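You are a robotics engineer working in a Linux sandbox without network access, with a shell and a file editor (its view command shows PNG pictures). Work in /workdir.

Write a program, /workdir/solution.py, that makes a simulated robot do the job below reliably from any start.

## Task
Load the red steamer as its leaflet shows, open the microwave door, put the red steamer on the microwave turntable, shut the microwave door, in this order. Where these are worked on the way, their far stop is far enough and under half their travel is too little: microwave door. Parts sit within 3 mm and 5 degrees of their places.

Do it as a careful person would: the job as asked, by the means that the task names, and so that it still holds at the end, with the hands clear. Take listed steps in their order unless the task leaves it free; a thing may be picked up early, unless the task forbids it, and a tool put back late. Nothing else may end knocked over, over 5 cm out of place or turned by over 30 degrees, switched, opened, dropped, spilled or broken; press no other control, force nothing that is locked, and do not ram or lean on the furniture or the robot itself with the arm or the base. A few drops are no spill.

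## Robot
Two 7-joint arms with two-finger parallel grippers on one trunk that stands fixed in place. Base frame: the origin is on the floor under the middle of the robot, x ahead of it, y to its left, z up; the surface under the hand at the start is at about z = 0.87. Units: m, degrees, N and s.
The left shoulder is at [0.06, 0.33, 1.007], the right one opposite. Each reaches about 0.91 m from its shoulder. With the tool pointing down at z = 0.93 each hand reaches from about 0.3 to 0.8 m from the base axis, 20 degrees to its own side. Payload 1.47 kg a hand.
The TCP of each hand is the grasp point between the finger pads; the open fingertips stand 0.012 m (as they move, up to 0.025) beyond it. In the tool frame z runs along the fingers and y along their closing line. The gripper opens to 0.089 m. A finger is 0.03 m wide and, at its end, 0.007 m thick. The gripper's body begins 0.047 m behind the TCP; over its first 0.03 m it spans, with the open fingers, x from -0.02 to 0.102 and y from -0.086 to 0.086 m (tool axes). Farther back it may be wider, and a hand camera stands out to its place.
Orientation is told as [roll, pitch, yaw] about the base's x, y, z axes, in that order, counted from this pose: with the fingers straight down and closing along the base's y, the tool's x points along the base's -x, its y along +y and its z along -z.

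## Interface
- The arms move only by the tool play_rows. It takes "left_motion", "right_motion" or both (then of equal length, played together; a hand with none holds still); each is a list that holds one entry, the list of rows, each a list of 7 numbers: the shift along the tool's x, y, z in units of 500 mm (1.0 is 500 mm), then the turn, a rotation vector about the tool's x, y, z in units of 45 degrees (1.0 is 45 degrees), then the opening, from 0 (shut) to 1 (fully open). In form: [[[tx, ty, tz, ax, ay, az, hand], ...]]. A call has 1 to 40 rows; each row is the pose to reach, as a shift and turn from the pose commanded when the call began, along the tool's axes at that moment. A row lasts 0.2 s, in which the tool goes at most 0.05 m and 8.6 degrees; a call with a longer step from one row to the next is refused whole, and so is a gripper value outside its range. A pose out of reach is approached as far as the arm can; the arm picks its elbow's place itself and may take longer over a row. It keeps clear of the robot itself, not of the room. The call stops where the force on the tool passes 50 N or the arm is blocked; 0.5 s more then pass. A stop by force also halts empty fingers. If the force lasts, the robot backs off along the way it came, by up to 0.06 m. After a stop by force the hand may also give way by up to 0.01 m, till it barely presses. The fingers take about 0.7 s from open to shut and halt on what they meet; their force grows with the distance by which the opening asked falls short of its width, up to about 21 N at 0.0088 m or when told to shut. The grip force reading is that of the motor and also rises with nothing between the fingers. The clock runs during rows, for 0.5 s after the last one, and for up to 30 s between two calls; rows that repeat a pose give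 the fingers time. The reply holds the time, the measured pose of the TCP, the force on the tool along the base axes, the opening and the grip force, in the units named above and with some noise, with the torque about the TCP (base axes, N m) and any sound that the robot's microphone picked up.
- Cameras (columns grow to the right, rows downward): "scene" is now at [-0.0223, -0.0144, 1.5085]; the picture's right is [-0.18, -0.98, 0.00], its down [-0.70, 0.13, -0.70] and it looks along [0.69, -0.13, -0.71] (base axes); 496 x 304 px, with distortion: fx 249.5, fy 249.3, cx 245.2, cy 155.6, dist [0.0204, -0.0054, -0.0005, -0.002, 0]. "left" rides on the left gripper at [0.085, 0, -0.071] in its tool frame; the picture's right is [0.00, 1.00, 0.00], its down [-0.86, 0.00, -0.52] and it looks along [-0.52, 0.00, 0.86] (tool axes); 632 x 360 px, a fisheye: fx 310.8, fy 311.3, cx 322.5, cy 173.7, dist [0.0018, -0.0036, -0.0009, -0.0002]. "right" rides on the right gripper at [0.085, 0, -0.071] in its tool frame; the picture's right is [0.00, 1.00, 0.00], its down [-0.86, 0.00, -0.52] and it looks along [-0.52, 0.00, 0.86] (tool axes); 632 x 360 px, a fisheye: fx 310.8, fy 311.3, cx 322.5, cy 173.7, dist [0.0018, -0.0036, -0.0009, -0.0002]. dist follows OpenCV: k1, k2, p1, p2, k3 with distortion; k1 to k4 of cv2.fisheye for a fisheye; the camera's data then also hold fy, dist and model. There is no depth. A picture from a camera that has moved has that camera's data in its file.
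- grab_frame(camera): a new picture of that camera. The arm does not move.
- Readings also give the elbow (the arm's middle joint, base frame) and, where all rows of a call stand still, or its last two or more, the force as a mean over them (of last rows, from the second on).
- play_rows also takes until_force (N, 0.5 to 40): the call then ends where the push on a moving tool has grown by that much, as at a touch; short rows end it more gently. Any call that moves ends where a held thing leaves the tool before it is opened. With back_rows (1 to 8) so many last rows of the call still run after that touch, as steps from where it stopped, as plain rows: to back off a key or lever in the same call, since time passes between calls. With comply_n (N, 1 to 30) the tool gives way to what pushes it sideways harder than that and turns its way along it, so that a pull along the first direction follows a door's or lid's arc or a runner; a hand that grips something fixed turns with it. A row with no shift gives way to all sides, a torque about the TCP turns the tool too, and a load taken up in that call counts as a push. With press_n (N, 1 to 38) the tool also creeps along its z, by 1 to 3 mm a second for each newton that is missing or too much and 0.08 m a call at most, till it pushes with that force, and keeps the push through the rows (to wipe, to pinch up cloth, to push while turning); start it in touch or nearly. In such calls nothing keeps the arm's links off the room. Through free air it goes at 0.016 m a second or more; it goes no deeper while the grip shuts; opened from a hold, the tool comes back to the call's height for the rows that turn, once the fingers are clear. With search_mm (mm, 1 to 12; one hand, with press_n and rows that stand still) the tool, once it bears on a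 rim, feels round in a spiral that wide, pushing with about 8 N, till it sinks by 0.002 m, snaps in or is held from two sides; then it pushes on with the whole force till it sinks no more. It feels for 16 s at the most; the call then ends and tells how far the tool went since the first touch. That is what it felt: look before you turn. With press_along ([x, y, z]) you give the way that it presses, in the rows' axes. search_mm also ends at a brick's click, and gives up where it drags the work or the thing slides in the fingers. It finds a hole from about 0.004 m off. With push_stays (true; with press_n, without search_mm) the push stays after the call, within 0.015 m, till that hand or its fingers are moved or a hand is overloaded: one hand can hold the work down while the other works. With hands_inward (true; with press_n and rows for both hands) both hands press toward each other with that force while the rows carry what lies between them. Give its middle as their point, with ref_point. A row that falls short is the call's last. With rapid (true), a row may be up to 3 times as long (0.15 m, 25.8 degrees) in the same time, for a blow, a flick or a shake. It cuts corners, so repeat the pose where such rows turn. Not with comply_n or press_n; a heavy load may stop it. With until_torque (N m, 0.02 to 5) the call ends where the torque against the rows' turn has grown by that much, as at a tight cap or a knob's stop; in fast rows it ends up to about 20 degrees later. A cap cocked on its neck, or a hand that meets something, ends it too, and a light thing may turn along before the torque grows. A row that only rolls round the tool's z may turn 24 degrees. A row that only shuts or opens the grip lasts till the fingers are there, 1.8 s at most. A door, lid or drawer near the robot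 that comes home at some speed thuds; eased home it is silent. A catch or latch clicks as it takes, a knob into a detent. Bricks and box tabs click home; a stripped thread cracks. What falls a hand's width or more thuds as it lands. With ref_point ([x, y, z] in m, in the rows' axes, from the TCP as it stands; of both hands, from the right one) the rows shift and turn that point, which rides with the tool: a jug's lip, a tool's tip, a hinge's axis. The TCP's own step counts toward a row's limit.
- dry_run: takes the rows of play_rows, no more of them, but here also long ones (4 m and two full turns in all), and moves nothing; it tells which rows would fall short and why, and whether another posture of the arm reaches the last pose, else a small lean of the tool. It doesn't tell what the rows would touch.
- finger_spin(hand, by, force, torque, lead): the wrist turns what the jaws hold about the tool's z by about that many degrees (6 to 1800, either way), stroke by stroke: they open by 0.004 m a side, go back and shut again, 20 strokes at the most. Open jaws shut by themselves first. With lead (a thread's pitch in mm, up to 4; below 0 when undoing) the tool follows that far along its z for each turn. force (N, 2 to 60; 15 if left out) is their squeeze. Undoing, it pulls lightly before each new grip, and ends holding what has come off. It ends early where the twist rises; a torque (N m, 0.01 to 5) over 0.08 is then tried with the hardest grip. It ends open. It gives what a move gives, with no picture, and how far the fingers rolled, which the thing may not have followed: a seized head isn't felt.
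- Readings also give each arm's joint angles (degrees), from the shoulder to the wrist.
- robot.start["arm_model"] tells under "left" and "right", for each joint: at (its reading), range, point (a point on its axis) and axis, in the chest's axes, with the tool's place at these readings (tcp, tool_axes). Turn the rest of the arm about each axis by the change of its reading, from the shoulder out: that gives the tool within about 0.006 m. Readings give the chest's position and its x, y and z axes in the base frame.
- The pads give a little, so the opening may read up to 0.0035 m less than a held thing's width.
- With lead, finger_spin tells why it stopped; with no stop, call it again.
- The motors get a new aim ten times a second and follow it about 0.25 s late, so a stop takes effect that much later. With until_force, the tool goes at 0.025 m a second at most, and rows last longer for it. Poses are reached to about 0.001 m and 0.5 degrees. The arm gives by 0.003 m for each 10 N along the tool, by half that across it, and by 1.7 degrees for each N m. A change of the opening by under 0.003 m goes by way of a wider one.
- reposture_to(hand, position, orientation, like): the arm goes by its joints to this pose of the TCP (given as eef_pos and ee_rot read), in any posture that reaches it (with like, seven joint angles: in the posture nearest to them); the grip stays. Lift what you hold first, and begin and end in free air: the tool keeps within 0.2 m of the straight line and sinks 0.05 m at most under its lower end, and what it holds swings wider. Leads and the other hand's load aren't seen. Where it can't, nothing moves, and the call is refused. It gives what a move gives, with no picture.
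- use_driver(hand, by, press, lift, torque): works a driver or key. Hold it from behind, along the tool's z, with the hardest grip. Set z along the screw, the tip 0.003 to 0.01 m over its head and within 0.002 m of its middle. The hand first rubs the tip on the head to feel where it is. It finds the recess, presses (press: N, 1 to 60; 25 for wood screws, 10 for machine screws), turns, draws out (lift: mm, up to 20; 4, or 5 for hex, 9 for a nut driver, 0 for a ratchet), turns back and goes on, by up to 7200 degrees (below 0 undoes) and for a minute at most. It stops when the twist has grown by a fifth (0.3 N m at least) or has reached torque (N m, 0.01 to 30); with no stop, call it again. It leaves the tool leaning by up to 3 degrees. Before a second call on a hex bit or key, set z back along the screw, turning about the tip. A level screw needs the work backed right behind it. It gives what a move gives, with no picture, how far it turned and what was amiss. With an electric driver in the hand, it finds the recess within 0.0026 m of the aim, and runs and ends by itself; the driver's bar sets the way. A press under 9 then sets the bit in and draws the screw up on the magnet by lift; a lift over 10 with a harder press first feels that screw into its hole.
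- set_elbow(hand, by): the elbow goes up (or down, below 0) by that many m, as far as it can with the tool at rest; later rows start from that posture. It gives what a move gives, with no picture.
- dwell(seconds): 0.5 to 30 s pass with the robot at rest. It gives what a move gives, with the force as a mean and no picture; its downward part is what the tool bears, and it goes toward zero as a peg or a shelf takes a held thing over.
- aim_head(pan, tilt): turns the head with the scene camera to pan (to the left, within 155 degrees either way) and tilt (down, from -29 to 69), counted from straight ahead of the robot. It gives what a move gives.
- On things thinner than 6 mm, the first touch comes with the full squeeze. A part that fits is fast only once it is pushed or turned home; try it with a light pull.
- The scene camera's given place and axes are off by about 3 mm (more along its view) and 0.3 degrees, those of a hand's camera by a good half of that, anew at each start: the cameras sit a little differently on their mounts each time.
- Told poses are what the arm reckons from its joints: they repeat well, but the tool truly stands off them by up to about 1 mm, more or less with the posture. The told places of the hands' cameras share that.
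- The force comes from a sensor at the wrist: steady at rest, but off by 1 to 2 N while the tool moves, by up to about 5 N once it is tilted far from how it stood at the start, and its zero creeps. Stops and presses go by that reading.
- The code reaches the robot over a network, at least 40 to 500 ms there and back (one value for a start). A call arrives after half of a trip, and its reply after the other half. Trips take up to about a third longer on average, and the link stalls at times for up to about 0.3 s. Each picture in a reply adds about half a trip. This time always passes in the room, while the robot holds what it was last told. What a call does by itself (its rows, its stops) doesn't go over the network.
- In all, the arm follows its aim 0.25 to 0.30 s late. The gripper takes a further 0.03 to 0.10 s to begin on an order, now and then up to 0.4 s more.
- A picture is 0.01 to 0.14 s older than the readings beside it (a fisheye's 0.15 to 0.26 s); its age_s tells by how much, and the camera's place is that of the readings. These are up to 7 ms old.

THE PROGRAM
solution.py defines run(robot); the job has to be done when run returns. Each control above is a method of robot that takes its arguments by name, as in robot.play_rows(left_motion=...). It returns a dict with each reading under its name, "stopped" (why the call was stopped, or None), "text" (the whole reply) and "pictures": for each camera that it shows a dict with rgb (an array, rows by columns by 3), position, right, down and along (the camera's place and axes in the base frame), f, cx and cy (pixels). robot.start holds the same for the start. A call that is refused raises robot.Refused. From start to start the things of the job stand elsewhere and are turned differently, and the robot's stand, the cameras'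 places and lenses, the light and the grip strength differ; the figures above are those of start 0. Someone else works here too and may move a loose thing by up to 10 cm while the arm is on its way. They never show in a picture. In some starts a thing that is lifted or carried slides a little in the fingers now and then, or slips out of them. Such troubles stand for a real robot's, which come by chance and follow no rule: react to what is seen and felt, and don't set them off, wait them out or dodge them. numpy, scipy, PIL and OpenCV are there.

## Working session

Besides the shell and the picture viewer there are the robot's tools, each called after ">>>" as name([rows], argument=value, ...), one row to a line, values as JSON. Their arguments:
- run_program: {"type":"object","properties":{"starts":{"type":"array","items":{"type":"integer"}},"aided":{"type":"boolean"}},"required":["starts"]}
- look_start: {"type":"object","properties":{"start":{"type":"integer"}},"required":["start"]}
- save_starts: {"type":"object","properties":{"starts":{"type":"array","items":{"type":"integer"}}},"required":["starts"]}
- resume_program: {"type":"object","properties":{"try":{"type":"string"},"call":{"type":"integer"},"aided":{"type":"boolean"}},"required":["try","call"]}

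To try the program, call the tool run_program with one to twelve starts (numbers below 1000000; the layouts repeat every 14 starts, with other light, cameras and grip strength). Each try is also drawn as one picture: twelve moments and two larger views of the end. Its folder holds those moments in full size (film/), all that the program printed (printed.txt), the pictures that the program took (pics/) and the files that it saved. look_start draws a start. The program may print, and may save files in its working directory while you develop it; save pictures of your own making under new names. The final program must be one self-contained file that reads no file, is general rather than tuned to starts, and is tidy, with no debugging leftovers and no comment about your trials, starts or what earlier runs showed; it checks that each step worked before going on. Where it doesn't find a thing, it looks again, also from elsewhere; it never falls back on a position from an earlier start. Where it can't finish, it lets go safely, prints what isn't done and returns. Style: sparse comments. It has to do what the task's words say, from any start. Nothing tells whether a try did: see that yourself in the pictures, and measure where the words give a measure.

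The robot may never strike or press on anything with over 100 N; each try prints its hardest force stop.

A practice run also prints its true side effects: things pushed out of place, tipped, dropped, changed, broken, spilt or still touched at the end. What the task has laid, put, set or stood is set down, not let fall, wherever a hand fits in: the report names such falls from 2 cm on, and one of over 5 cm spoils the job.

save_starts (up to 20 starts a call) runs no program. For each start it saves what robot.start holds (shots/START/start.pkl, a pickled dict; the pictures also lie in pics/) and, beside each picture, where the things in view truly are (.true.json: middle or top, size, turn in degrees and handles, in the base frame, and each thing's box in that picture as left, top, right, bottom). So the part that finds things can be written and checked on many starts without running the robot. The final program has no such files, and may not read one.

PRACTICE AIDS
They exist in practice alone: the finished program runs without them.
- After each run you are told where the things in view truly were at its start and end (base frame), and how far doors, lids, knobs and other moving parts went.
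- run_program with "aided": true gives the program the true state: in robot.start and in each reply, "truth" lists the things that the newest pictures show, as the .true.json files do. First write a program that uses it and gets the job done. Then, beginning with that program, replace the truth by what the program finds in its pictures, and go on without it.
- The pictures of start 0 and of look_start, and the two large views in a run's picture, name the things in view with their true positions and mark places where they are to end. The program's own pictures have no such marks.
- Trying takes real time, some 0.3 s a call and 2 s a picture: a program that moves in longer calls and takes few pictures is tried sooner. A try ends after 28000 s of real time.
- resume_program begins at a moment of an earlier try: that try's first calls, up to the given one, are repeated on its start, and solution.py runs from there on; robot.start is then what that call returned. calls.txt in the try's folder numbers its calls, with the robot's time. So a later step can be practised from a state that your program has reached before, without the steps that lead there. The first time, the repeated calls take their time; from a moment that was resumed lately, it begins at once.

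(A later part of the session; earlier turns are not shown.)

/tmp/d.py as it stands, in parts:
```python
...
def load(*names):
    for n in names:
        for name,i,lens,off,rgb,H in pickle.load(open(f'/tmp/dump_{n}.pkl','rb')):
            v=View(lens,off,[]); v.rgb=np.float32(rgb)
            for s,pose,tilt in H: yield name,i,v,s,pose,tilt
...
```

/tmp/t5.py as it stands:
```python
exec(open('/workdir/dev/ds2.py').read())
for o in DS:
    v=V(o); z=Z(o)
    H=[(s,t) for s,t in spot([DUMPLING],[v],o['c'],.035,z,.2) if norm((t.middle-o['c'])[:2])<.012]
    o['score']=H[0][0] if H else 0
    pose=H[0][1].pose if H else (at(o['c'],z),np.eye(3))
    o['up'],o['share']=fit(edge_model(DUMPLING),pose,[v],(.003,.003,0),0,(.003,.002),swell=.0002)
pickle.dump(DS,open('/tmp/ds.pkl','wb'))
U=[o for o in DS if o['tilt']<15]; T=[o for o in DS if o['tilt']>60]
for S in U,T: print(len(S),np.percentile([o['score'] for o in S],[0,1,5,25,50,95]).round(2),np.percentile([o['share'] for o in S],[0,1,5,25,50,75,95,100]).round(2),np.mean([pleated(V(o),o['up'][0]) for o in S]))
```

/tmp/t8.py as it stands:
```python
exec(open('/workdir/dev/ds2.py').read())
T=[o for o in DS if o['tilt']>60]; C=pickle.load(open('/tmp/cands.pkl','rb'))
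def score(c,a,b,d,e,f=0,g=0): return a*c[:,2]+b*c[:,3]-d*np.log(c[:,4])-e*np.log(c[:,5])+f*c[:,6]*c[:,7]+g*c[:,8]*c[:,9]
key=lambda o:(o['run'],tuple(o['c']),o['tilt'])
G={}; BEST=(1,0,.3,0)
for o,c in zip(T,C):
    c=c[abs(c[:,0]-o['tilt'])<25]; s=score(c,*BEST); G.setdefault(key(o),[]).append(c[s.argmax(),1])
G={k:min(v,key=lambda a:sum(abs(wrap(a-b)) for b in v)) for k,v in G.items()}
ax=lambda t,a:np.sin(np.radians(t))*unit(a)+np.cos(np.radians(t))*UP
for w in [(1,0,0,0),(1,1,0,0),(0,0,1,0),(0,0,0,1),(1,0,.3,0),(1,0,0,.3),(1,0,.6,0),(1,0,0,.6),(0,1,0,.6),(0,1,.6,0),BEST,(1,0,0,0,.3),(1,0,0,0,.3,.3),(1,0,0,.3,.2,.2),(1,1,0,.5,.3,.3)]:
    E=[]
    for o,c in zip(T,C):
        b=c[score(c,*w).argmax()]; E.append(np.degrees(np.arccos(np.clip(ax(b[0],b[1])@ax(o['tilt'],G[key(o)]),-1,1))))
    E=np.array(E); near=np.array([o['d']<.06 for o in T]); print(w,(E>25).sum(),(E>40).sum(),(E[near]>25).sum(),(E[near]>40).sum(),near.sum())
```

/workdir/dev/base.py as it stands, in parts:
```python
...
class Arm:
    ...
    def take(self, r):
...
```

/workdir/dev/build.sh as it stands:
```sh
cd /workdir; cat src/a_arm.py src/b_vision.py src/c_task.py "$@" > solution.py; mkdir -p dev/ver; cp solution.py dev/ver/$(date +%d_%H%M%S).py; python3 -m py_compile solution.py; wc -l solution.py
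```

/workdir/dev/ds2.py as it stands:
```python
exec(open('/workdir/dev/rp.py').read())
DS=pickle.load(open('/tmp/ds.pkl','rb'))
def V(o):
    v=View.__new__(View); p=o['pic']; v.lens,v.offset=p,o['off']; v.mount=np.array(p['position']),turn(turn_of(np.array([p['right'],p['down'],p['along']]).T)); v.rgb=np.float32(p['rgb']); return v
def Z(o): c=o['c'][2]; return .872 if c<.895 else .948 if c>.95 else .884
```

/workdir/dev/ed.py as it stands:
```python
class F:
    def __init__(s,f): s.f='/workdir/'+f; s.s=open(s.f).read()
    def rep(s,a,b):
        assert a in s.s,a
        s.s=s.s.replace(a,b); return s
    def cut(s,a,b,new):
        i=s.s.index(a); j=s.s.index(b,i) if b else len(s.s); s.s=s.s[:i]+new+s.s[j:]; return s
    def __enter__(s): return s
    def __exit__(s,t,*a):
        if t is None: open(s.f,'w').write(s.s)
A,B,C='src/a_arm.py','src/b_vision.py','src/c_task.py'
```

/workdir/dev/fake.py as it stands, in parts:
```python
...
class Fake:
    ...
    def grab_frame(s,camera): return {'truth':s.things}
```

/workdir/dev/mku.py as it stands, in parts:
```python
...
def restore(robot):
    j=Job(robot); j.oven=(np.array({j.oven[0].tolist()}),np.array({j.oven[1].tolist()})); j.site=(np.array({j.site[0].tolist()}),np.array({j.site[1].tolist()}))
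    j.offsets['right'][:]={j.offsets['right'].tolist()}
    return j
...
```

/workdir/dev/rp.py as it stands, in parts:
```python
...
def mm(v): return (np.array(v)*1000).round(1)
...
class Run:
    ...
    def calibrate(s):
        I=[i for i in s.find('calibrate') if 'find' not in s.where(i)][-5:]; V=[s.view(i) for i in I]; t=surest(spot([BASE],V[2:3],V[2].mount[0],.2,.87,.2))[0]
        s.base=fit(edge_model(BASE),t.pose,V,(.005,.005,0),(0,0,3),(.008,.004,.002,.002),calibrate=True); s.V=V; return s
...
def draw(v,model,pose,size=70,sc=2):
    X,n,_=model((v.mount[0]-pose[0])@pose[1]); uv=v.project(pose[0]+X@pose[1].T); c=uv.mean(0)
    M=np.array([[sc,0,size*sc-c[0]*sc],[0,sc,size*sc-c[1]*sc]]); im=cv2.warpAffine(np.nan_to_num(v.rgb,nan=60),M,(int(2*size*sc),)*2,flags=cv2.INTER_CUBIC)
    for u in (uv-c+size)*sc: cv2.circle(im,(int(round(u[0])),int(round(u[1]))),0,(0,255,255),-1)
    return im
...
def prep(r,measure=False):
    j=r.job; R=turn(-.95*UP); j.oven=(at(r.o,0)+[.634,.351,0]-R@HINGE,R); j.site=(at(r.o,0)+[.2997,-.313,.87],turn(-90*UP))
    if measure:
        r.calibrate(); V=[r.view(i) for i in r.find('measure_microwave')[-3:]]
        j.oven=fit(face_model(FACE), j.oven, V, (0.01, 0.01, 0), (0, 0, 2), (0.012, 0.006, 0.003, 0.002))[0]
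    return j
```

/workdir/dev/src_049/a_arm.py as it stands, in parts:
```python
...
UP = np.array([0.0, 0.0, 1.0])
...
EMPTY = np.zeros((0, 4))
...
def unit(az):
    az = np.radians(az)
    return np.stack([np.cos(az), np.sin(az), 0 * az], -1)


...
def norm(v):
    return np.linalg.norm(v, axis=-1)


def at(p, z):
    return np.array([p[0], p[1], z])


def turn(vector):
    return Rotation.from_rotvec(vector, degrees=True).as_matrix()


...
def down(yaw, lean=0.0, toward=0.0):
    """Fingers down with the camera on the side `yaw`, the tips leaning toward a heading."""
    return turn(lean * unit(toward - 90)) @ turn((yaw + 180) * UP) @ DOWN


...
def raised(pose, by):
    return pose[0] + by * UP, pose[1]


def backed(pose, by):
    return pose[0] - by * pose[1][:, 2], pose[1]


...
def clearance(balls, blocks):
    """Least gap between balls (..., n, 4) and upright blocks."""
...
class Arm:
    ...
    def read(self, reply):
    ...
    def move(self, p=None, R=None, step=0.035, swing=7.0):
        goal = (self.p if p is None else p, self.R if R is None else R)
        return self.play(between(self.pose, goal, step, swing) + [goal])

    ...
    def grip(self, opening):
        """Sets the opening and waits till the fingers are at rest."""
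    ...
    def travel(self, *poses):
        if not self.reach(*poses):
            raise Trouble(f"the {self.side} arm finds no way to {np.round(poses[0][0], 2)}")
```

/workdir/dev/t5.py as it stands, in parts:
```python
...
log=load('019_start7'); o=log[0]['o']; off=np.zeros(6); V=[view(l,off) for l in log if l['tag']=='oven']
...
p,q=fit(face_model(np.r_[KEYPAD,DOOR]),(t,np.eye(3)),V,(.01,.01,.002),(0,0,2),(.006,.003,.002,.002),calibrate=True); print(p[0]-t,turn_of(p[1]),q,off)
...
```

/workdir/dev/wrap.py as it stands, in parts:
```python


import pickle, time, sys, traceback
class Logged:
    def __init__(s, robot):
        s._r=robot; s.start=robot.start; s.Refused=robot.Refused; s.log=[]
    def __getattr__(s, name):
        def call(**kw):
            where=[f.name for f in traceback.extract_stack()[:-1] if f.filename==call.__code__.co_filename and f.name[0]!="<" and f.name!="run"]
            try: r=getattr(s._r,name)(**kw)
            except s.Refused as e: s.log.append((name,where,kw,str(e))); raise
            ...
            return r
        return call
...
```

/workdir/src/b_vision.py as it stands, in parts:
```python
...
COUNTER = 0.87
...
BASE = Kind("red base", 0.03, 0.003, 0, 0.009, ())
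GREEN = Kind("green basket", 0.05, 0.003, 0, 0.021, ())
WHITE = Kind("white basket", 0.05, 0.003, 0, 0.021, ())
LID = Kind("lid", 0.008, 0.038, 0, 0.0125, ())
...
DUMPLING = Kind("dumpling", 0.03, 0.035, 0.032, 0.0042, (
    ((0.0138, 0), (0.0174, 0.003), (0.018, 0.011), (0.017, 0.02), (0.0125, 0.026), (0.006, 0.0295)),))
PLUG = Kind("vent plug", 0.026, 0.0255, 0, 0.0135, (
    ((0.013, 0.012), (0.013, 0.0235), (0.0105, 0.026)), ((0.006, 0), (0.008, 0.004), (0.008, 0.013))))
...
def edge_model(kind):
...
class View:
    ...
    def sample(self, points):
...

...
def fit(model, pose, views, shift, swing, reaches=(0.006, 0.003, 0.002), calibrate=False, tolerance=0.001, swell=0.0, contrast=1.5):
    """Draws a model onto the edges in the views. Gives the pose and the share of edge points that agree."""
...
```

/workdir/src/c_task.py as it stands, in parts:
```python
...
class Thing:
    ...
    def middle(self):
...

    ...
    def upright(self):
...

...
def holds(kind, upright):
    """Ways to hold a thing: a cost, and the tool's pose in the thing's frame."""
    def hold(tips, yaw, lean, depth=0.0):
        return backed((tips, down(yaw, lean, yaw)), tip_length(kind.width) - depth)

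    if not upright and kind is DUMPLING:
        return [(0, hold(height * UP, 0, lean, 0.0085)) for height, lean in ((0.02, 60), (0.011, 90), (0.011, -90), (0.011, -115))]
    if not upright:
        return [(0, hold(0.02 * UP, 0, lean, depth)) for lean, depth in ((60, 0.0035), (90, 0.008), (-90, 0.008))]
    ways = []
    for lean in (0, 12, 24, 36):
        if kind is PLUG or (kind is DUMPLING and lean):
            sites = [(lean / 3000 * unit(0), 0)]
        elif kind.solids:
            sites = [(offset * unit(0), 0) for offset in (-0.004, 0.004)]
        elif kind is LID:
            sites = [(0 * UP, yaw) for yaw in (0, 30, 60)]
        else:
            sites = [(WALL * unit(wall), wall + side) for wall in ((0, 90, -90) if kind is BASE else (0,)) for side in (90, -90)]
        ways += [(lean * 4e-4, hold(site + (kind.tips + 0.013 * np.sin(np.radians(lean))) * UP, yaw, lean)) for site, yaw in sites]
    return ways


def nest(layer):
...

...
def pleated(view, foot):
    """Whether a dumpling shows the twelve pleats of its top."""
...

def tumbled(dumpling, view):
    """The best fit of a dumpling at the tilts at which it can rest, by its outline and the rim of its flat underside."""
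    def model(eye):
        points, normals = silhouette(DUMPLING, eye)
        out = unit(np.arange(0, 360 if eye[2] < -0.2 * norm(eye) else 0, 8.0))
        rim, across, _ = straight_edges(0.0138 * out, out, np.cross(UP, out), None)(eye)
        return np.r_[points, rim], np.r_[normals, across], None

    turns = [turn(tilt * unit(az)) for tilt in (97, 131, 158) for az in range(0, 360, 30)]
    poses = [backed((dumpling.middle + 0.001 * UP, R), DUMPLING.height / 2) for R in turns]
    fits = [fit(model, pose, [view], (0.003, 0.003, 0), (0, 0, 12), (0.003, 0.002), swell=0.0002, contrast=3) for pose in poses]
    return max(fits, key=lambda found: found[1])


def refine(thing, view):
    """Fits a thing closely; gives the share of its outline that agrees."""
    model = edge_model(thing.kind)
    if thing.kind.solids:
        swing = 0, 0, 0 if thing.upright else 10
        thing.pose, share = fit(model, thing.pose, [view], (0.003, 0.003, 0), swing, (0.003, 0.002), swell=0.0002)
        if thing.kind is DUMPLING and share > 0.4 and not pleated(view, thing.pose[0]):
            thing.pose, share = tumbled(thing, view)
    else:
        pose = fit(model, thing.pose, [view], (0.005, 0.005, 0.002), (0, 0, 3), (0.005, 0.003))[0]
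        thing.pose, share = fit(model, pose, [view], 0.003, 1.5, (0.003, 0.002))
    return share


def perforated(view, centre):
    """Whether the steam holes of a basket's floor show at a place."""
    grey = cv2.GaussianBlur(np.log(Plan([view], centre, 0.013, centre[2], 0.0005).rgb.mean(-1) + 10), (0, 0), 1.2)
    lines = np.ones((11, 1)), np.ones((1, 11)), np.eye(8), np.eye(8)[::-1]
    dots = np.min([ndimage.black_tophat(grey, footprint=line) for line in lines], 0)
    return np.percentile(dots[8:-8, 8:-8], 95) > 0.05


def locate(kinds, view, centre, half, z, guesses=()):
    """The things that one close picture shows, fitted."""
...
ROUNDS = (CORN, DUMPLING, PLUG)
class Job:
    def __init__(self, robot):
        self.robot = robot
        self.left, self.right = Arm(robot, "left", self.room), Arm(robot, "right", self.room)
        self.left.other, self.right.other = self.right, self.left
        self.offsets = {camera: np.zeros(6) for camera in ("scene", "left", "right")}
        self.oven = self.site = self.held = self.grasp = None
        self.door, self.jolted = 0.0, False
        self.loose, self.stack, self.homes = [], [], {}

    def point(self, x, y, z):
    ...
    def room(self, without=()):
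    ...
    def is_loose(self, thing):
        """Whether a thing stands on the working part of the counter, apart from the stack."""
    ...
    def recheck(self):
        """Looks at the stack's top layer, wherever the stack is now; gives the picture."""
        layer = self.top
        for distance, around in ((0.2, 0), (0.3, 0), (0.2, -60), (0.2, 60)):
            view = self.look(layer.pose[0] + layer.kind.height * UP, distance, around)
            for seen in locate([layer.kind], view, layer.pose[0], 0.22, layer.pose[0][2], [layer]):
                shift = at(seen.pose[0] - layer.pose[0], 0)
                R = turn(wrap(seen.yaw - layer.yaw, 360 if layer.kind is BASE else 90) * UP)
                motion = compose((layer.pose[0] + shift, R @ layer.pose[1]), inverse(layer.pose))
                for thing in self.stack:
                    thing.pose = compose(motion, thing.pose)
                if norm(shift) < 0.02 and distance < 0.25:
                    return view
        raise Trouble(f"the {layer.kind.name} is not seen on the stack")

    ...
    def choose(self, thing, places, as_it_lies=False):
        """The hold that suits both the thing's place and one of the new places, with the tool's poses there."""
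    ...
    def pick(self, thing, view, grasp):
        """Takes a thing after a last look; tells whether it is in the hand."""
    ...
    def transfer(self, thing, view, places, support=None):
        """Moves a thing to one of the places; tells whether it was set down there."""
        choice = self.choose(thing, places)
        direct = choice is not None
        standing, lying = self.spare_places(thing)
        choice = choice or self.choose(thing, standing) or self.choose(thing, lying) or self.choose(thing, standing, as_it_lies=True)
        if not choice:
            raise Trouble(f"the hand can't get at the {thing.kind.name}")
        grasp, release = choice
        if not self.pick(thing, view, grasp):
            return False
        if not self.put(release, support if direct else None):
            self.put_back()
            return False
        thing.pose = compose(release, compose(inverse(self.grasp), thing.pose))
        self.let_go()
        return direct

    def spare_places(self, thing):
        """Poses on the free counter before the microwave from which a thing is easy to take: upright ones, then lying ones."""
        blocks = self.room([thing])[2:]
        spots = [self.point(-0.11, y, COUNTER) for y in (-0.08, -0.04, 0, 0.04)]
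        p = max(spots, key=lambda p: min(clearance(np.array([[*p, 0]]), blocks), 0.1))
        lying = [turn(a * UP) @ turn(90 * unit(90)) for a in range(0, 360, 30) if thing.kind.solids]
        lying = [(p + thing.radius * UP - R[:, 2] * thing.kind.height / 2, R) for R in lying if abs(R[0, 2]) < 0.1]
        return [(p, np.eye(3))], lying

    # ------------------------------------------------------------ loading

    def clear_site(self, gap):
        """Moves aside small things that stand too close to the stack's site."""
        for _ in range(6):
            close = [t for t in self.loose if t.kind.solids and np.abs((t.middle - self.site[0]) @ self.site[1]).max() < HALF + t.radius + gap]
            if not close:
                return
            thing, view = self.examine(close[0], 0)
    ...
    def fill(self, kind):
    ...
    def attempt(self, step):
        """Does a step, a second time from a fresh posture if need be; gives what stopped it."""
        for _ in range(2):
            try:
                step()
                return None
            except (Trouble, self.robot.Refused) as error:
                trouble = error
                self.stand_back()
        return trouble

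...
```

View /tmp/m.png

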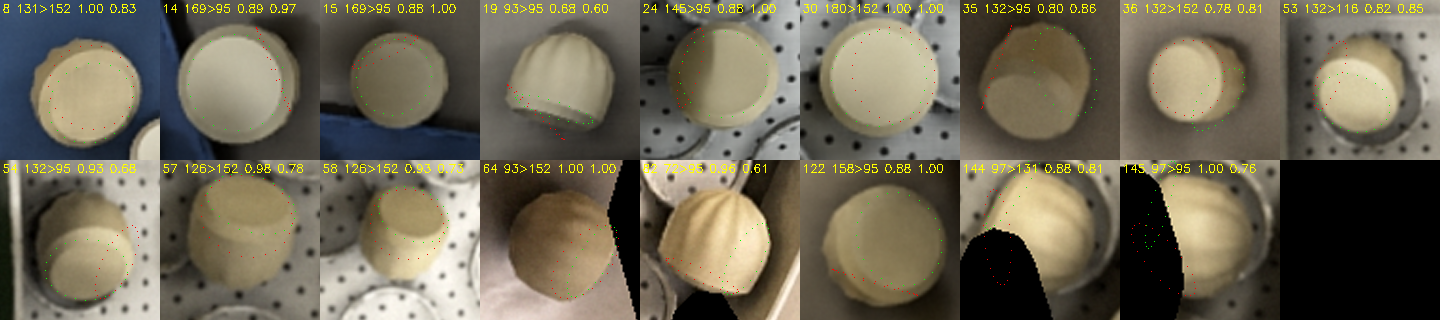

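```bash
cd /workdir && export OMP_NUM_THREADS=1; python3 /tmp/t5.py && cat > /tmp/t11.py <<'E'
exec(open('/tmp/t8.py').read().split('for w in')[0])
out_=unit(np.arange(0,360,8.0))
def tumb(o,tilts=(95,122,152)):
    v=V(o); mid=o['up'][0]+.016*UP; res=[]
    for tilt in tilts:
        for az in range(0,360,30):
            pose,s=fit(edge_model(DUMPLING),backed((mid,turn(tilt*unit(az))),.015),[v],(.003,.003,0),(0,0,12),(.005,.003,.002),swell=.0002)
            disc=np.array([r*out_ for r in (.004,.008,.011)])
            res.append((s,pose,tilt,np.log(v.sample(pose[0]+disc@pose[1].T).mean(-1)+10).std()))
    return res
S=[o for o in DS if o['tilt']>60 or o['share']<.95 or not pleated(V(o),o['up'][0])]
from multiprocessing import Pool
with Pool(2) as p: Rs=p.map(tumb,S)
pickle.dump((S,Rs),open('/tmp/rs.pkl','wb'))
for w in (0,.2,.5,1):
    E=[np.degrees(np.arccos(np.clip(max(r,key=lambda x:x[0]-w*(x[2]>100)*(np.nan_to_num(x[3],nan=.05)-.05))[1][1][:,2]@ax(o['tilt'],G[key(o)]),-1,1))) for o,r in zip(S,Rs) if o['tilt']>60 and o['d']<.06]; print(w,(np.array(E)>30).sum(),(np.array(E)>45).sum(),len(E))
for o,r in zip(S,Rs):
    b=max(x[0] for x in r); pl=pleated(V(o),o['up'][0])
    if (o['tilt']>60 and (pl or b<o['share'] or b<.8)) or (o['tilt']<30 and (not pl or b>o['share']+.04)): print(o['run'],o['i'],o['tilt'],pl,round(o['score'],2),round(o['share'],2),round(b,2),round(o['d'],2),o['c'][2])
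E
python3 /tmp/t11.py
```

```text
1158 [0.   0.24 0.47 0.57 0.63 0.76] [0.23 0.74 0.93 0.98 1.   1.   1.   1.  ] 0.9956822107081175
152 [0.26 0.27 0.35 0.47 0.52 0.64] [0.47 0.53 0.58 0.71 0.76 0.83 0.93 0.97] 0.16447368421052633
0 6 6 114
0.2 8 6 114
0.5 7 5 114
1 8 6 114
055_start211 88 115 True 0.68 0.8 1.0 0.0 0.89
055_start211 163 22 True 0.43 0.76 1.0 0.09 0.903
055_start211 204 118 True 0.46 0.84 1.0 0.0 0.9
055_start211 225 22 True 0.52 0.93 0.98 0.0 0.903
055_start211 227 22 False 0.56 1.0 1.0 0.05 0.903
055_start211 229 22 False 0.6 0.98 1.0 0.09 0.903
055_start213 97 93 False 0.47 0.47 0.71 0.09 0.886
055_start213 138 0 False 0 0.23 0.26 0.05 0.885
055_start213 217 92 True 0.33 0.71 1.0 0.04 0.902
055_start216 126 3 True 0.45 0.79 0.83 0.05 0.885
055_start216 128 3 True 0.6 0.72 0.86 0.09 0.885
055_start216 170 118 True 0.64 0.76 1.0 0.0 0.888
055_start216 212 95 True 0.59 0.75 1.0 0.0 0.89
055_start216 214 0 True 0.59 0.89 0.95 0.06 0.889
055_start216 287 11 True 0.49 0.84 0.88 0.0 0.901
055_start216 289 11 True 0.59 0.86 0.93 0.05 0.901
055_start216 291 11 True 0.46 0.9 0.95 0.09 0.901
055_start217 118 97 True 0.52 0.73 1.0 0.0 0.887
055_start217 120 97 True 0.6 0.86 0.96 0.05 0.887
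055_start217 144 93 True 0.5 0.72 1.0 0.09 0.891
055_start217 163 93 True 0.6 0.75 1.0 0.05 0.891
055_start217 254 72 True 0.48 0.71 0.95 0.05 0.904
055_start217 256 72 True 0.44 0.86 0.96 0.09 0.904
055_start220 120 93 True 0.31 0.93 1.0 0.09 0.887
055_start220 145 118 True 0.52 0.72 1.0 0.09 0.89
055_start220 208 93 True 0.55 0.75 1.0 0.0 0.891
055_start220 236 115 True 0.35 0.66 0.98 0.09 0.9
055_start220 299 126 True 0.39 0.85 1.0 0.0 0.9
055_start220 301 126 True 0.46 0.88 1.0 0.05 0.9
054_start222 29 0 True 0.3 0.76 0.84 0.08 0.963
054_start222 57 0 True 0.55 0.93 0.98 0.05 0.963
054_start222 63 0 True 0.29 0.5 0.84 0.05 0.963
054_start222 114 0 True 0.55 0.91 0.97 0.05 0.963
054_start222 116 97 True 0.54 0.78 1.0 0.01 0.887
054_start222 231 118 True 0.61 0.8 1.0 0.01 0.886
054_start222 286 118 True 0.61 0.78 1.0 0.01 0.886
054_start222 318 0 True 0.29 0.59 0.82 0.05 0.963
054_start222 366 0 True 0.56 0.91 0.98 0.05 0.963
054_start222 423 93 True 0.56 0.71 1.0 0.0 0.887
054_start222 427 0 False 0.29 0.57 0.81 0.05 0.963
054_start222 450 93 True 0.56 0.75 1.0 0.01 0.887
054_start222 481 0 False 0.29 0.55 0.81 0.05 0.963
036_start13 107 97 True 0.42 0.58 0.9 0.07 0.965
036_start13 129 97 True 0.31 0.72 0.85 0.07 0.965
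036_start13 149 97 True 0.5 0.67 0.98 0.07 0.965
037_start13 82 0 True 0.64 0.62 0.95 0.04 0.963
034_start128 306 0 True 0.65 0.61 0.95 0.04 0.963
034_start131 356 0 True 0.55 0.91 0.97 0.05 0.963
039_start141 362 0 False 0.56 0.61 0.9 0.05 0.963
039_start148 366 0 True 0.58 0.93 0.98 0.05 0.963
039_start151 369 0 True 0.63 0.93 0.98 0.05 0.963
040_start140 382 0 False 0 0.66 0.79 0.05 0.889
040_start140 656 0 True 0.57 0.84 0.95 0.04 0.963
040_start154 394 0 True 0.56 0.52 0.9 0.05 0.963
040_start154 394 0 True 0.56 0.93 0.98 0.05 0.963
044_start167 353 0 True 0.64 0.93 0.98 0.05 0.963
044_start170 124 0 True 0 0.59 1.0 0.08 0.885
044_start170 351 0 True 0.66 0.91 0.98 0.04 0.963
048_start191 340 0 True 0.61 0.93 0.98 0.05 0.963
048_start203 472 0 True 0.55 0.89 0.95 0.05 0.963
```

```bash
cd /workdir && export OMP_NUM_THREADS=1 && python3 - <<'E'
exec(open('/workdir/dev/ed.py').read())
with F(C) as f:
    f.cut('def tumbled(','def refine(','''def resting(dumpling, view):
    """The best fit of a dumpling at the tilts at which it can rest."""
    def best(middles, turns, *reaches):
        poses = [backed(pose, DUMPLING.height / 2) for pose in itertools.product(middles, turns)]
        fits = [fit(edge_model(DUMPLING), pose, [view], (0.003, 0.003, 0), (0, 0, 12), reaches, swell=0.0002) for pose in poses]
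        return max(fits, key=lambda found: found[1])

    tilts = [turn(tilt * unit(az)) for tilt in (95, 122, 152) for az in range(0, 360, 30)]
    lying = best([dumpling.middle + 0.001 * UP], tilts, 0.005, 0.003, 0.002)
    standing = best([dumpling.middle, at(Thing(DUMPLING, lying[0]).middle, dumpling.middle[2])], [np.eye(3)], 0.003, 0.002)
    return standing if pleated(view, standing[0][0]) and standing[1] > lying[1] - 0.1 else lying


''')
    f.rep('''share > 0.4 and not pleated(view, thing.pose[0]):
            thing.pose, share = tumbled(thing, view)''','''share > 0.4 and not (share > 0.9 and pleated(view, thing.pose[0])):
            thing.pose, share = resting(thing, view)''')
E
cat > dev/ds3.py <<'E'
exec(open('/workdir/dev/ds2.py').read())
def f(o):
    v=V(o); L=[t for t in locate([DUMPLING],v,o['c'],.035,Z(o)) if norm((t.middle-o['c'])[:2])<.012]
    return (L[0].upright,norm((L[0].middle-o['c'])[:2])) if L else (None,0)
from multiprocessing import Pool
with Pool(2) as p: R=p.map(f,DS)
import collections
print(collections.Counter((o['tilt']<30,o['d']<.06,r[0]) for o,r in zip(DS,R)))
for o,r in zip(DS,R):
    if r[0] is not None and r[0]!=(o['tilt']<30) or (r[0] is None and o['tilt']>30 and o['d']<.06): print(o['run'],o['i'],o['tilt'],r[0],round(o['d'],2),round(o['score'],2),o['c'][2])
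for up in (1,0): print(np.percentile([r[1] for o,r in zip(DS,R) if r[0]==up and o['d']<.06],[50,90,99,100]))
E
python3 dev/ds3.py
```

```text
Counter({(True, np.True_, np.True_): 887, (True, np.False_, np.True_): 255, (False, np.True_, np.False_): 114, (False, np.False_, np.False_): 33, (True, np.False_, None): 11, (True, np.True_, None): 6, (False, np.False_, None): 4, (True, np.False_, np.False_): 3, (True, np.True_, np.False_): 2, (False, np.False_, np.True_): 1})
055_start211 163 22 False 0.09 0.43 0.903
055_start211 227 22 False 0.05 0.56 0.903
055_start211 229 22 False 0.09 0.6 0.903
055_start216 128 3 False 0.09 0.6 0.885
055_start217 256 72 True 0.09 0.44 0.904
040_start140 656 0 False 0.04 0.57 0.963
[0.001  0.0022 0.0039 0.0049]
[0.0011 0.0021 0.0037 0.0048]
```

```bash
cd /workdir && export OMP_NUM_THREADS=1 && cat > /tmp/t12.py <<'E'
exec(open('/workdir/dev/ds2.py').read())
ims=[]
for o in DS:
    if o['tilt']<5 and o['d']<.06 and .7<o['share']<.915 and o['run'][:3]!='054':
        v=V(o); t=Thing(DUMPLING,o['up']); pose,s=resting(t,v)
        im=np.uint8(np.clip(draw(v,edge_model(DUMPLING),o['up'],45,2),0,255)); cv2.putText(im,f"{o['run'][-3:]} {o['i']} {o['share']:.2f} {s:.2f} {pose[1][2,2]>.8}",(2,12),0,.38,(255,255,0),1); ims.append(im)
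while len(ims)%8: ims.append(0*ims[0])
cv2.imwrite('/tmp/m.png',np.vstack([np.hstack(ims[k:k+8]) for k in range(0,len(ims),8)])[...,::-1])
E
python3 /tmp/t12.py; (python3 dev/reg.py 034 039 048 > /tmp/r1.txt 2>&1 &  python3 dev/reg.py 040 044 > /tmp/r2.txt 2>&1; wait); cat /tmp/r1.txt /tmp/r2.txt | grep -v survey
```

```text
Still running in the background as job /tmp/bash_jobs.1000/b08d879d021a (pid 12810).
```

View /tmp/m.png

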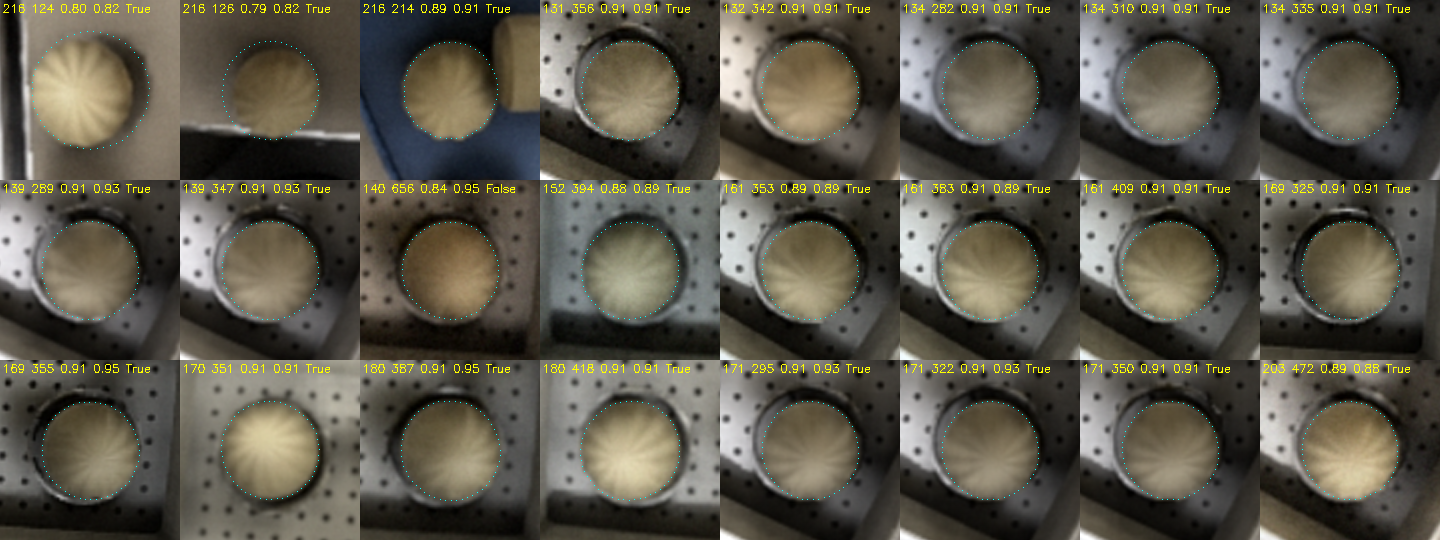

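```bash
cd /workdir && export OMP_NUM_THREADS=1; cat /tmp/bash_jobs.1000/b08d879d021a/stdout | head -40; grep -c survey /tmp/r1.txt /tmp/r2.txt; cat > /tmp/t13.py <<'E'
exec(open('/workdir/dev/ds2.py').read())
def f(o):
    view=V(o); dumpling=Thing(DUMPLING,o['up'])
    def best(middles, turns, *reaches):
        poses = [backed(pose, DUMPLING.height / 2) for pose in itertools.product(middles, turns)]
        fits = [fit(edge_model(DUMPLING), pose, [view], (0.003, 0.003, 0), (0, 0, 12), reaches, swell=0.0002) for pose in poses]
        return max(fits, key=lambda found: found[1])
    def ratio(foot):
        rings = np.array([foot + r * unit(np.arange(0, 360, 4.0)) + z * UP for r, z in ((0.009, 0.027), (0.011, 0.026), (0.013, 0.024))])
        ripples = np.abs(np.fft.rfft(np.log(view.sample(rings).mean(-1) + 10).mean(0))); return norm(ripples[10:15])/max(.72,norm(ripples[5:10]))
    if o['tilt']<30 and o['share']>.92 and not ratio(o['up'][0])<1.2: return None
    tilts = [turn(tilt * unit(az)) for tilt in (95, 122, 152) for az in range(0, 360, 30)]
    lying = best([dumpling.middle + 0.001 * UP], tilts, 0.005, 0.003, 0.002)
    standing = best([dumpling.middle, at(Thing(DUMPLING, lying[0]).middle, dumpling.middle[2])], [np.eye(3)], 0.003, 0.002)
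    return o['tilt'],ratio(standing[0][0]),lying[1]-standing[1],standing[1]
from multiprocessing import Pool
with Pool(2) as p: R=np.array([r for r in p.map(f,[o for o in DS if o['d']<.06 and (o['tilt']>60 or (o['tilt']<15 and o['run'][:3]!='054'))]) if r])
np.save('/tmp/R.npy',R)
U,T=R[R[:,0]<30],R[R[:,0]>30]
for k in (.1,.15,.2,.3,.5):
    s=lambda X:np.sort(np.nan_to_num(X[:,1],nan=1)*k-X[:,2])/k; print(k,s(U)[:6].round(2),s(T)[-6:].round(2))
E
python3 /tmp/t13.py
```

```text
034_start131 97 examine FALSE dumpling False [ 0.775 -0.185  0.888] []
034_start132 108 examine FALSE dumpling False [ 0.77  -0.231  0.888] []
034_start133 391 examine FALSE dumpling False [ 0.773 -0.241  0.888] []
039_start142 131 examine FALSE dumpling False [ 0.74  -0.329  0.888] ['dumpling']
039_start146 136 examine FALSE dumpling False [ 0.702 -0.193  0.888] ['dumpling']
039_start147 233 examine POSE dumpling False [ 0.564 -0.104  0.888] ['dumpling']
039_start150 177 examine FALSE dumpling False [ 0.792 -0.221  0.888] []
039_start151 194 examine FALSE dumpling False [ 0.518 -0.362  0.888] ['dumpling']
048_start191 101 examine FALSE corn True [ 0.743 -0.539  0.888] ['corn']
048_start191 129 examine FALSE dumpling True [ 0.746 -0.32   0.887] ['dumpling']
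048_start203 158 examine FALSE dumpling False [ 0.743 -0.166  0.888] []
550 977.2693192958832
040_start140 382 examine FALSE dumpling True [ 0.517 -0.252  0.887] []
040_start140 656 basket POSE dumpling False [ 0.26  -0.342  0.964] ['dumpling']
040_start152 133 examine FALSE dumpling True [ 0.723 -0.423  0.887] ['dumpling']
040_start152 160 examine FALSE dumpling False [ 0.718 -0.42   0.888] ['dumpling']
040_start152 217 examine FALSE dumpling True [ 0.722 -0.423  0.887] ['dumpling']
040_start153 110 examine FALSE dumpling False [ 0.736 -0.137  0.888] []
040_start155 117 examine FALSE dumpling False [ 0.561 -0.42   0.888] ['dumpling']
040_start158 200 examine FALSE dumpling True [ 0.739 -0.454  0.887] ['dumpling']
040_start161 225 examine FALSE dumpling False [ 0.576 -0.188  0.888] ['dumpling']
040_start166 232 examine FALSE dumpling False [ 0.696 -0.259  0.888] []
044_start170 124 examine FALSE dumpling False [ 0.755 -0.301  0.888] []
044_start170 240 examine FALSE dumpling True [ 0.531 -0.24   0.887] ['dumpling']
044_start170 268 examine FALSE dumpling True [ 0.559 -0.418  0.887] ['dumpling']
044_start170 296 examine FALSE dumpling True [ 0.532 -0.239  0.887] ['dumpling']
044_start170 296 examine FALSE vent plug True [ 0.495 -0.179  0.885] ['vent plug']
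044_start170 322 basket FALSE dumpling True [ 0.269 -0.344  0.963] ['dumpling']
044_start170 324 examine FALSE dumpling True [ 0.744 -0.322  0.887] ['dumpling']
044_start170 351 basket FALSE dumpling True [ 0.269 -0.344  0.963] ['dumpling']
044_start170 351 basket FALSE dumpling True [ 0.269 -0.277  0.963] ['dumpling']
044_start170 383 examine FALSE vent plug True [ 0.494 -0.177  0.885] ['vent plug']
044_start173 126 examine FALSE dumpling False [ 0.628 -0.228  0.888] ['dumpling']
044_start173 126 examine FALSE dumpling False [ 0.772 -0.183  0.888] []
044_start173 126 examine FALSE dumpling False [ 0.748 -0.28   0.888] []
044_start179 105 examine FALSE corn True [ 0.76  -0.278  0.888] ['corn']
507 861.7018570899963
/tmp/r1.txt:20
/tmp/r2.txt:12
0.1 [-8.95 -4.02 -3.4  -1.57 -1.09  0.07] [-0.57 -0.42 -0.42 -0.31 -0.18  0.4 ]
0.15 [-5.62 -2.37 -1.91 -0.72 -0.35  0.24] [-0.24 -0.22 -0.18 -0.12  0.06  0.42]
0.2 [-3.95 -1.54 -1.16 -0.3   0.03  0.3 ] [-0.04 -0.03  0.03  0.06  0.18  0.43]
0.3 [-2.29 -0.72 -0.41  0.13  0.35  0.4 ] [0.14 0.14 0.3  0.37 0.43 0.5 ]
0.5 [-0.95 -0.06  0.19  0.39  0.47  0.5 ] [0.33 0.33 0.4  0.44 0.63 0.86]
```

```bash
cd /workdir && export OMP_NUM_THREADS=1; python3 - <<'E'
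import numpy as np
np.set_printoptions(suppress=True,linewidth=150)
R=np.load('/tmp/R.npy'); U,T=R[R[:,0]<30],R[R[:,0]>30]
s=lambda X:np.nan_to_num(X[:,1],nan=1)*.2-X[:,2]
print(U[np.argsort(s(U))[:12]].round(2).T); print(T[np.argsort(-s(T))[:12]].round(2).T)
E
python3 - <<'E'
exec(open('/workdir/dev/ds2.py').read())
for o in DS:
    if o['tilt']<15 and o['d']<.06 and o['share']<.72 and o['run'][:3]!='054': print(o['run'],o['i'],round(o['score'],2),round(o['share'],2),mm(o['up'][0]-o['c']))
E
```

```text
[[ 0.    0.    0.    0.    0.    0.    0.   11.    0.    0.    0.    0.  ]
 [ 1.05  0.93  1.08  0.98  1.14  0.45  0.55  0.79  1.01  0.66  0.79  1.15]
 [ 1.    0.5   0.45  0.25  0.22  0.03  0.02  0.06  0.09  0.    0.    0.05]
 [ 0.    0.45  0.42  0.75  0.73  0.23  0.77  0.88  0.87  0.96  1.    0.93]]
[[132.   114.   126.    97.   151.   118.   147.    97.   115.   180.   118.   132.  ]
 [  0.45   0.55   1.4    1.03   0.26   0.5    0.3    0.62   0.4    0.13   0.36   0.28]
 [  0.01   0.07   0.27   0.2    0.06   0.11   0.07   0.14   0.11   0.05   0.11   0.1 ]
 [  0.89   0.89   0.73   0.8    0.88   0.89   0.91   0.82   0.89   0.93   0.89   0.8 ]]
055_start213 138 0 0.23 [ -0.5   0.  -13. ]
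037_start13 82 0.64 0.62 [ -2.1  -3.9 -15. ]
034_start128 306 0.65 0.61 [ -0.8  -2.5 -15. ]
039_start141 362 0.56 0.61 [  3.9  -2.5 -15. ]
040_start140 382 0 0.66 [ -0.8  -0.4 -17. ]
040_start154 394 0.56 0.52 [  2.9  -0.9 -15. ]
```

```bash
cd /workdir && export OMP_NUM_THREADS=1 && python3 - <<'E'
exec(open('/workdir/dev/ed.py').read())
with F(C) as f:
    f.cut('def resting(','def perforated(','''def fit_round(kind, pose, view, reaches=(0.003, 0.002)):
    swing = 0, 0, 0 if Thing(kind, pose).upright else 10
    return fit(edge_model(kind), pose, [view], (0.003, 0.003, 0), swing, reaches, swell=0.0002)


def resting(dumpling, view):
    """The best fit of a dumpling at the tilts at which it can rest. Being the best of many, a lying one has to fit better."""
    tilts = [turn(tilt * unit(az)) for tilt in (95, 122, 152) for az in range(0, 360, 30)]
    poses = [backed((dumpling.middle + 0.001 * UP, R), DUMPLING.height / 2) for R in tilts]
    lying, share = max((fit_round(DUMPLING, pose, view, (0.005, 0.003, 0.002)) for pose in poses), key=lambda found: found[1])
    feet = dumpling.pose[0], at(Thing(DUMPLING, lying).middle, dumpling.pose[0][2])
    standing = max((fit_round(DUMPLING, (foot, np.eye(3)), view) for foot in feet), key=lambda found: found[1])
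    return standing if pleated(view, standing[0][0]) and standing[1] > share ** 3 - 0.1 else (lying, share ** 3)


def refine(thing, view):
    """Fits a thing closely; gives the share of its outline that agrees."""
    if thing.kind.solids:
        thing.pose, share = fit_round(thing.kind, thing.pose, view)
        if thing.kind is DUMPLING and share > 0.45 and not (share > 0.9 and pleated(view, thing.pose[0])):
            thing.pose, share = resting(thing, view)
    else:
        model = edge_model(thing.kind)
        pose = fit(model, thing.pose, [view], (0.005, 0.005, 0.002), (0, 0, 3), (0.005, 0.003))[0]
        thing.pose, share = fit(model, pose, [view], 0.003, 1.5, (0.003, 0.002))
    return share


''')
E
python3 dev/ds3.py; cat > /tmp/t14.py <<'E'
exec(open('/workdir/dev/rp.py').read())
L=[l.split()[:2] for f in ('/tmp/r1.txt','/tmp/r2.txt') for l in open(f) if 'examine' in l and 'dumpling False' in l]
ims=[]
for name,i in sorted(set(map(tuple,L))):
    r=Run(name); j=prep(r); r.calibrate(); i=int(i)
    v=r.view(i); c=v.mount[0]+v.mount[1][:,2]*(v.mount[0][2]-.9)/-v.mount[1][2,2]; j.stack=[Thing(BASE,j.site)]
    for t in locate(ROUNDS,v,c,.14,COUNTER+.002):
        if j.is_loose(t) and t.kind is DUMPLING and not t.upright:
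            print(name,i,t.middle.round(3),round(norm(t.middle-c),2)); ims.append(np.uint8(np.clip(draw(v,edge_model(DUMPLING),t.pose,45,2),0,255)))
if ims: cv2.imwrite('/tmp/m.png',np.hstack(ims[:9])[...,::-1])
E
python3 /tmp/t14.py
```

```text
Counter({(True, np.True_, np.True_): 888, (True, np.False_, np.True_): 256, (False, np.True_, np.False_): 110, (False, np.False_, np.False_): 30, (True, np.False_, None): 11, (False, np.False_, None): 7, (True, np.True_, None): 6, (False, np.True_, None): 4, (True, np.False_, np.False_): 2, (True, np.True_, np.False_): 1, (False, np.False_, np.True_): 1})
055_start211 163 22 False 0.09 0.43 0.903
055_start211 227 22 False 0.05 0.56 0.903
055_start211 229 22 False 0.09 0.6 0.903
055_start213 215 92 None 0.0 0.37 0.902
055_start216 239 132 None 0.0 0.63 0.899
055_start217 254 72 None 0.05 0.48 0.904
055_start217 256 72 True 0.09 0.44 0.904
055_start217 293 115 None 0.0 0.36 0.906
[0.001  0.0022 0.0039 0.0049]
[0.0011 0.0022 0.004  0.0047]
039_start142 131 [ 0.74  -0.328  0.888] 0.14
039_start146 136 [ 0.702 -0.193  0.888] 0.15
039_start147 233 [ 0.564 -0.104  0.888] 0.12
039_start151 194 [ 0.518 -0.362  0.888] 0.12
040_start152 160 [ 0.718 -0.42   0.888] 0.12
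040_start155 117 [ 0.561 -0.42   0.888] 0.12
040_start161 225 [ 0.576 -0.188  0.888] 0.13
044_start173 126 [ 0.628 -0.228  0.888] 0.13
048_start203 158 [ 0.565 -0.103  0.888] 0.12
```

View /tmp/m.png

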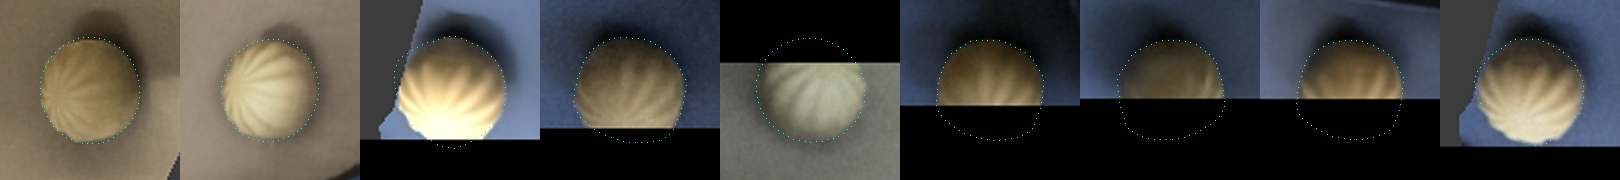

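```bash
cd /workdir && export OMP_NUM_THREADS=1 && python3 - <<'E'
exec(open('/workdir/dev/ed.py').read())
with F(C) as f:
    f.rep('''        return [(0, hold(height * UP, 0, lean, 0.0085)) for height, lean in ((0.02, 60), (0.011, 90), (0.011, -90), (0.011, -115))]
''','''        slants = (0.02, 60), (0.014, 90), (0.011, 115)
        return [(0, hold(height * UP, 0, side * lean, 0.0085)) for height, lean in slants for side in (1, -1)]
''')
    f.rep('''        standing, lying = self.spare_places(thing)
        choice = choice or self.choose(thing, standing) or self.choose(thing, lying) or self.choose(thing, standing, as_it_lies=True)
''','''        for tilt in (0, 30, 95) if thing.kind is DUMPLING else (0, 90) if thing.kind.solids else (0,):
            choice = choice or self.choose(thing, self.spare_places(thing, tilt))
        choice = choice or self.choose(thing, self.spare_places(thing, 0), as_it_lies=thing.kind is DUMPLING)
''')
    f.cut('    def spare_places(','    # ------------------------------------------------------------ loading','''    def spare_places(self, thing, tilt):
        """Poses on the free counter before the microwave from which a thing is easy to take. From a small tilt it rocks upright."""
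        kind, blocks = thing.kind, self.room([thing])[2:]
        spots = [self.point(-0.11, y, COUNTER) for y in (-0.08, -0.04, 0, 0.04)]
        p = max(spots, key=lambda p: min(clearance(np.array([[*p, 0]]), blocks), 0.1))
        if not tilt:
            return [(p, np.eye(3))]
        rise = -min(np.concatenate(kind.solids) @ unit(tilt + 90)[:2])
        turns = [turn(tilt * unit(az)) for az in range(0, 360, 30 if tilt < 90 else 180)]
        return [(at(p - R[:, 2] * kind.height / 2, COUNTER + rise), R) for R in turns]

''')
    f.rep('''        self.door, self.jolted = 0.0, False
''','''        self.door, self.jolted, self.retrying = 0.0, False, False
''')
    f.rep("for distance, around in ((0.2, 0), (0.3, 0), (0.2, -60), (0.2, 60)):","for distance, around in ((0.2, 70 * self.retrying), (0.3, 0), (0.2, -60), (0.2, 60)):")
    f.rep('''        for _ in range(2):
            try:
                step()''','''        for retrying in (False, True):
            self.retrying = retrying
            try:
                step()''')
E
cat > /tmp/body.py <<'E'
def run(robot):
    j=restore(robot); A=j.right; A.opening=.032
    b=Thing(BASE,j.site); g=Thing(GREEN,nest(b)); w=Thing(WHITE,nest(g))
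    j.stack=[b,g,w]; j.loose=[Thing(LID,(np.array([.315,-.899,.884]),np.eye(3))),Thing(PLUG,(np.array([.503,-.122,.87]),np.eye(3)))]
    for n,(x,y,z,az,lean) in enumerate(SPOTS):
        R=down(az,lean,az); pose=backed((np.array([x,y,z]),R),.014)
        A.travel(raised(pose,.05),pose); A.move(*pose,step=.01); A.grip(.05); A.move(*backed(pose,.06),step=.01)
        r=robot.grab_frame(camera='right'); print([(t['centre'],t['tilt']) for t in r['truth'] if t['name']=='dumpling' and (t['tilt'] or t['centre'][2]<.95)],len(robot.log))
        e=j.attempt(lambda: j.fill(DUMPLING)); print(e,len(robot.log))
        if e or n==len(SPOTS)-1: return
        view=j.recheck(); t=min(j.stack[3:],key=lambda t:norm(t.middle-(.26,-.28,.96))); g,_=j.choose(t,j.spare_places(t,0)); assert j.pick(t,view,g)
        A.move(*raised(A.pose,.09),step=.012); j.stack.remove(t); j.held=None; A.load=EMPTY
SPOTS=[(.388,-.34,.897,170,68),(.41,-.33,.897,-90,70),(.56,-.3,.91,0,75),(.268,-.283,1.03,0,60),(.28,-.29,1.025,40,50)]
E
sed -i 's/(.41,-.33,.897,-90,70),//' /tmp/body.py; cp /tmp/body.py dev/body_topple.py; python3 dev/mku.py 049_start222 /tmp/body.py && sh dev/build.sh dev/exp.py
```

```text
0.9616963064295485 [-0.0004 -0.0003 -0.0002  0.043   0.1356 -0.0103]
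0.6868085106382978
[ 0.2963 -0.3126  0.87  ]
1567 solution.py
```

>>> resume_program(try="049_start222", call=371, aided=true)

```text
start 222: the program ran to its end; ended at 804 s after 127 calls; force stops 0; side effects: steamer dumpling0 is still touched; picture: runs/056_start222/film.png
truly, at the start (base frame, m): red steamer middle [0.314, -0.352, 0.885], turned -99.0 degrees; green steamer basket middle [0.302, -0.559, 0.899], turned -88.0 degrees; corn piece middle [0.707, -0.322, 0.886], turned -38.0 degrees; corn piece middle [0.615, -0.294, 0.89], turned -90.0 degrees; corn piece middle [0.615, -0.355, 0.89], turned -90.0 degrees; corn piece middle [0.615, -0.416, 0.89], turned -90.0 degrees; white steamer basket middle [0.308, -0.729, 0.899], turned -88.0 degrees; dumpling middle [0.555, -0.233, 0.889], turned -90.0 degrees; dumpling middle [0.722, -0.427, 0.885], turned 91.0 degrees; dumpling middle [0.555, -0.355, 0.889], turned -90.0 degrees; dumpling middle [0.555, -0.416, 0.889], turned -90.0 degrees; red steamer lid middle [0.315, -0.899, 0.888], turned -88.0 degrees; white vent plug middle [0.43, -0.336, 0.883], turned 72.0 degrees; microwave door middle [0.638, 0.154, 1.039], turned to 0.0 degrees (shut 0.0, open 100.0); power level key middle [0.615, -0.08, 1.096], slid to -0.0 (shut 0.0, open 0.001); one key middle [0.615, -0.066, 1.076], slid to -0.0 (shut 0.0, open 0.001)
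truly, at the end (base frame, m): red steamer middle [0.296, -0.291, 0.885], turned -180.0 degrees; green steamer basket middle [0.297, -0.312, 0.919], turned 1.0 degrees; white steamer basket middle [0.297, -0.311, 0.963], turned 1.0 degrees; dumpling middle [0.263, -0.279, 1.051], turned 106.0 degrees; dumpling middle [0.331, -0.344, 0.963], turned 60.0 degrees; dumpling middle [0.33, -0.279, 0.963], turned -44.0 degrees; dumpling middle [0.265, -0.344, 0.963], turned -85.0 degrees; red steamer lid middle [0.315, -0.899, 0.888], turned -88.0 degrees; white vent plug middle [0.503, -0.122, 0.883], turned 21.0 degrees; microwave door middle [0.638, 0.154, 1.039], turned to 0.0 degrees (shut 0.0, open 100.0); microwave turntable top [0.792, 0.157, 0.948], turned -90.0 degrees; lunch tray middle [0.56, -0.325, 0.876], turned -90.0 degrees; hot drink key middle [0.614, -0.117, 1.068], slid to -0.0 (shut 0.0, open 0.001); reheat key middle [0.614, -0.117, 1.094], slid to -0.0 (shut 0.0, open 0.001); power level key middle [0.615, -0.08, 1.096], slid to -0.0 (shut 0.0, open 0.001); defrost key middle [0.615, -0.08, 0.992], slid to -0.0 (shut 0.0, open 0.001)
truly, parts that move: microwave door turns from 0 (shut) to 100 (open) degrees: 0 at the start, 0 to 0 on the way, 0 at the end; power level key slides from 0 (shut) to 1 (open) mm: -0 at the start, -0 to -0 on the way, -0 at the end; one key slides from 0 (shut) to 1 (open) mm: -0 at the start, -0 to -0 on the way, -0 at the end; hot drink key slides from 0 (shut) to 1 (open) mm: -0 at the start, -0 to -0 on the way, -0 at the end; defrost key slides from 0 (shut) to 1 (open) mm: -0 at the start, -0 to -0 on the way, -0 at the end; start key slides from 0 (shut) to 1 (open) mm: -0 at the start, -0 to -0 on the way, -0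 at the end; stop key slides from 0 (shut) to 1 (open) mm: -0 at the start, -0 to -0 on the way, -0 at the end; reheat key slides from 0 (shut) to 1 (open) mm: -0 at the start, -0 to -0 on the way, -0 at the end
[([0.425, -0.355, 0.885], 152)] 6
None 113
Traceback (most recent call last):
  File "solution.py", line 1565, in run
    try: _run(L)
         ~~~~^^^
  File "solution.py", line 1541, in run
    A.travel(raised(pose,.05),pose); A.move(*pose,step=.01); A.grip(.05); A.move(*backed(pose,.06),step=.01)
    ~~~~~~~~^^^^^^^^^^^^^^^^^^^^^^^
  File "solution.py", line 388, in travel
    raise Trouble(f"the {self.side} arm finds no way to {np.round(poses[0][0], 2)}")
<run_path>.Trouble: the right arm finds no way to [ 0.55 -0.3   0.96]
```

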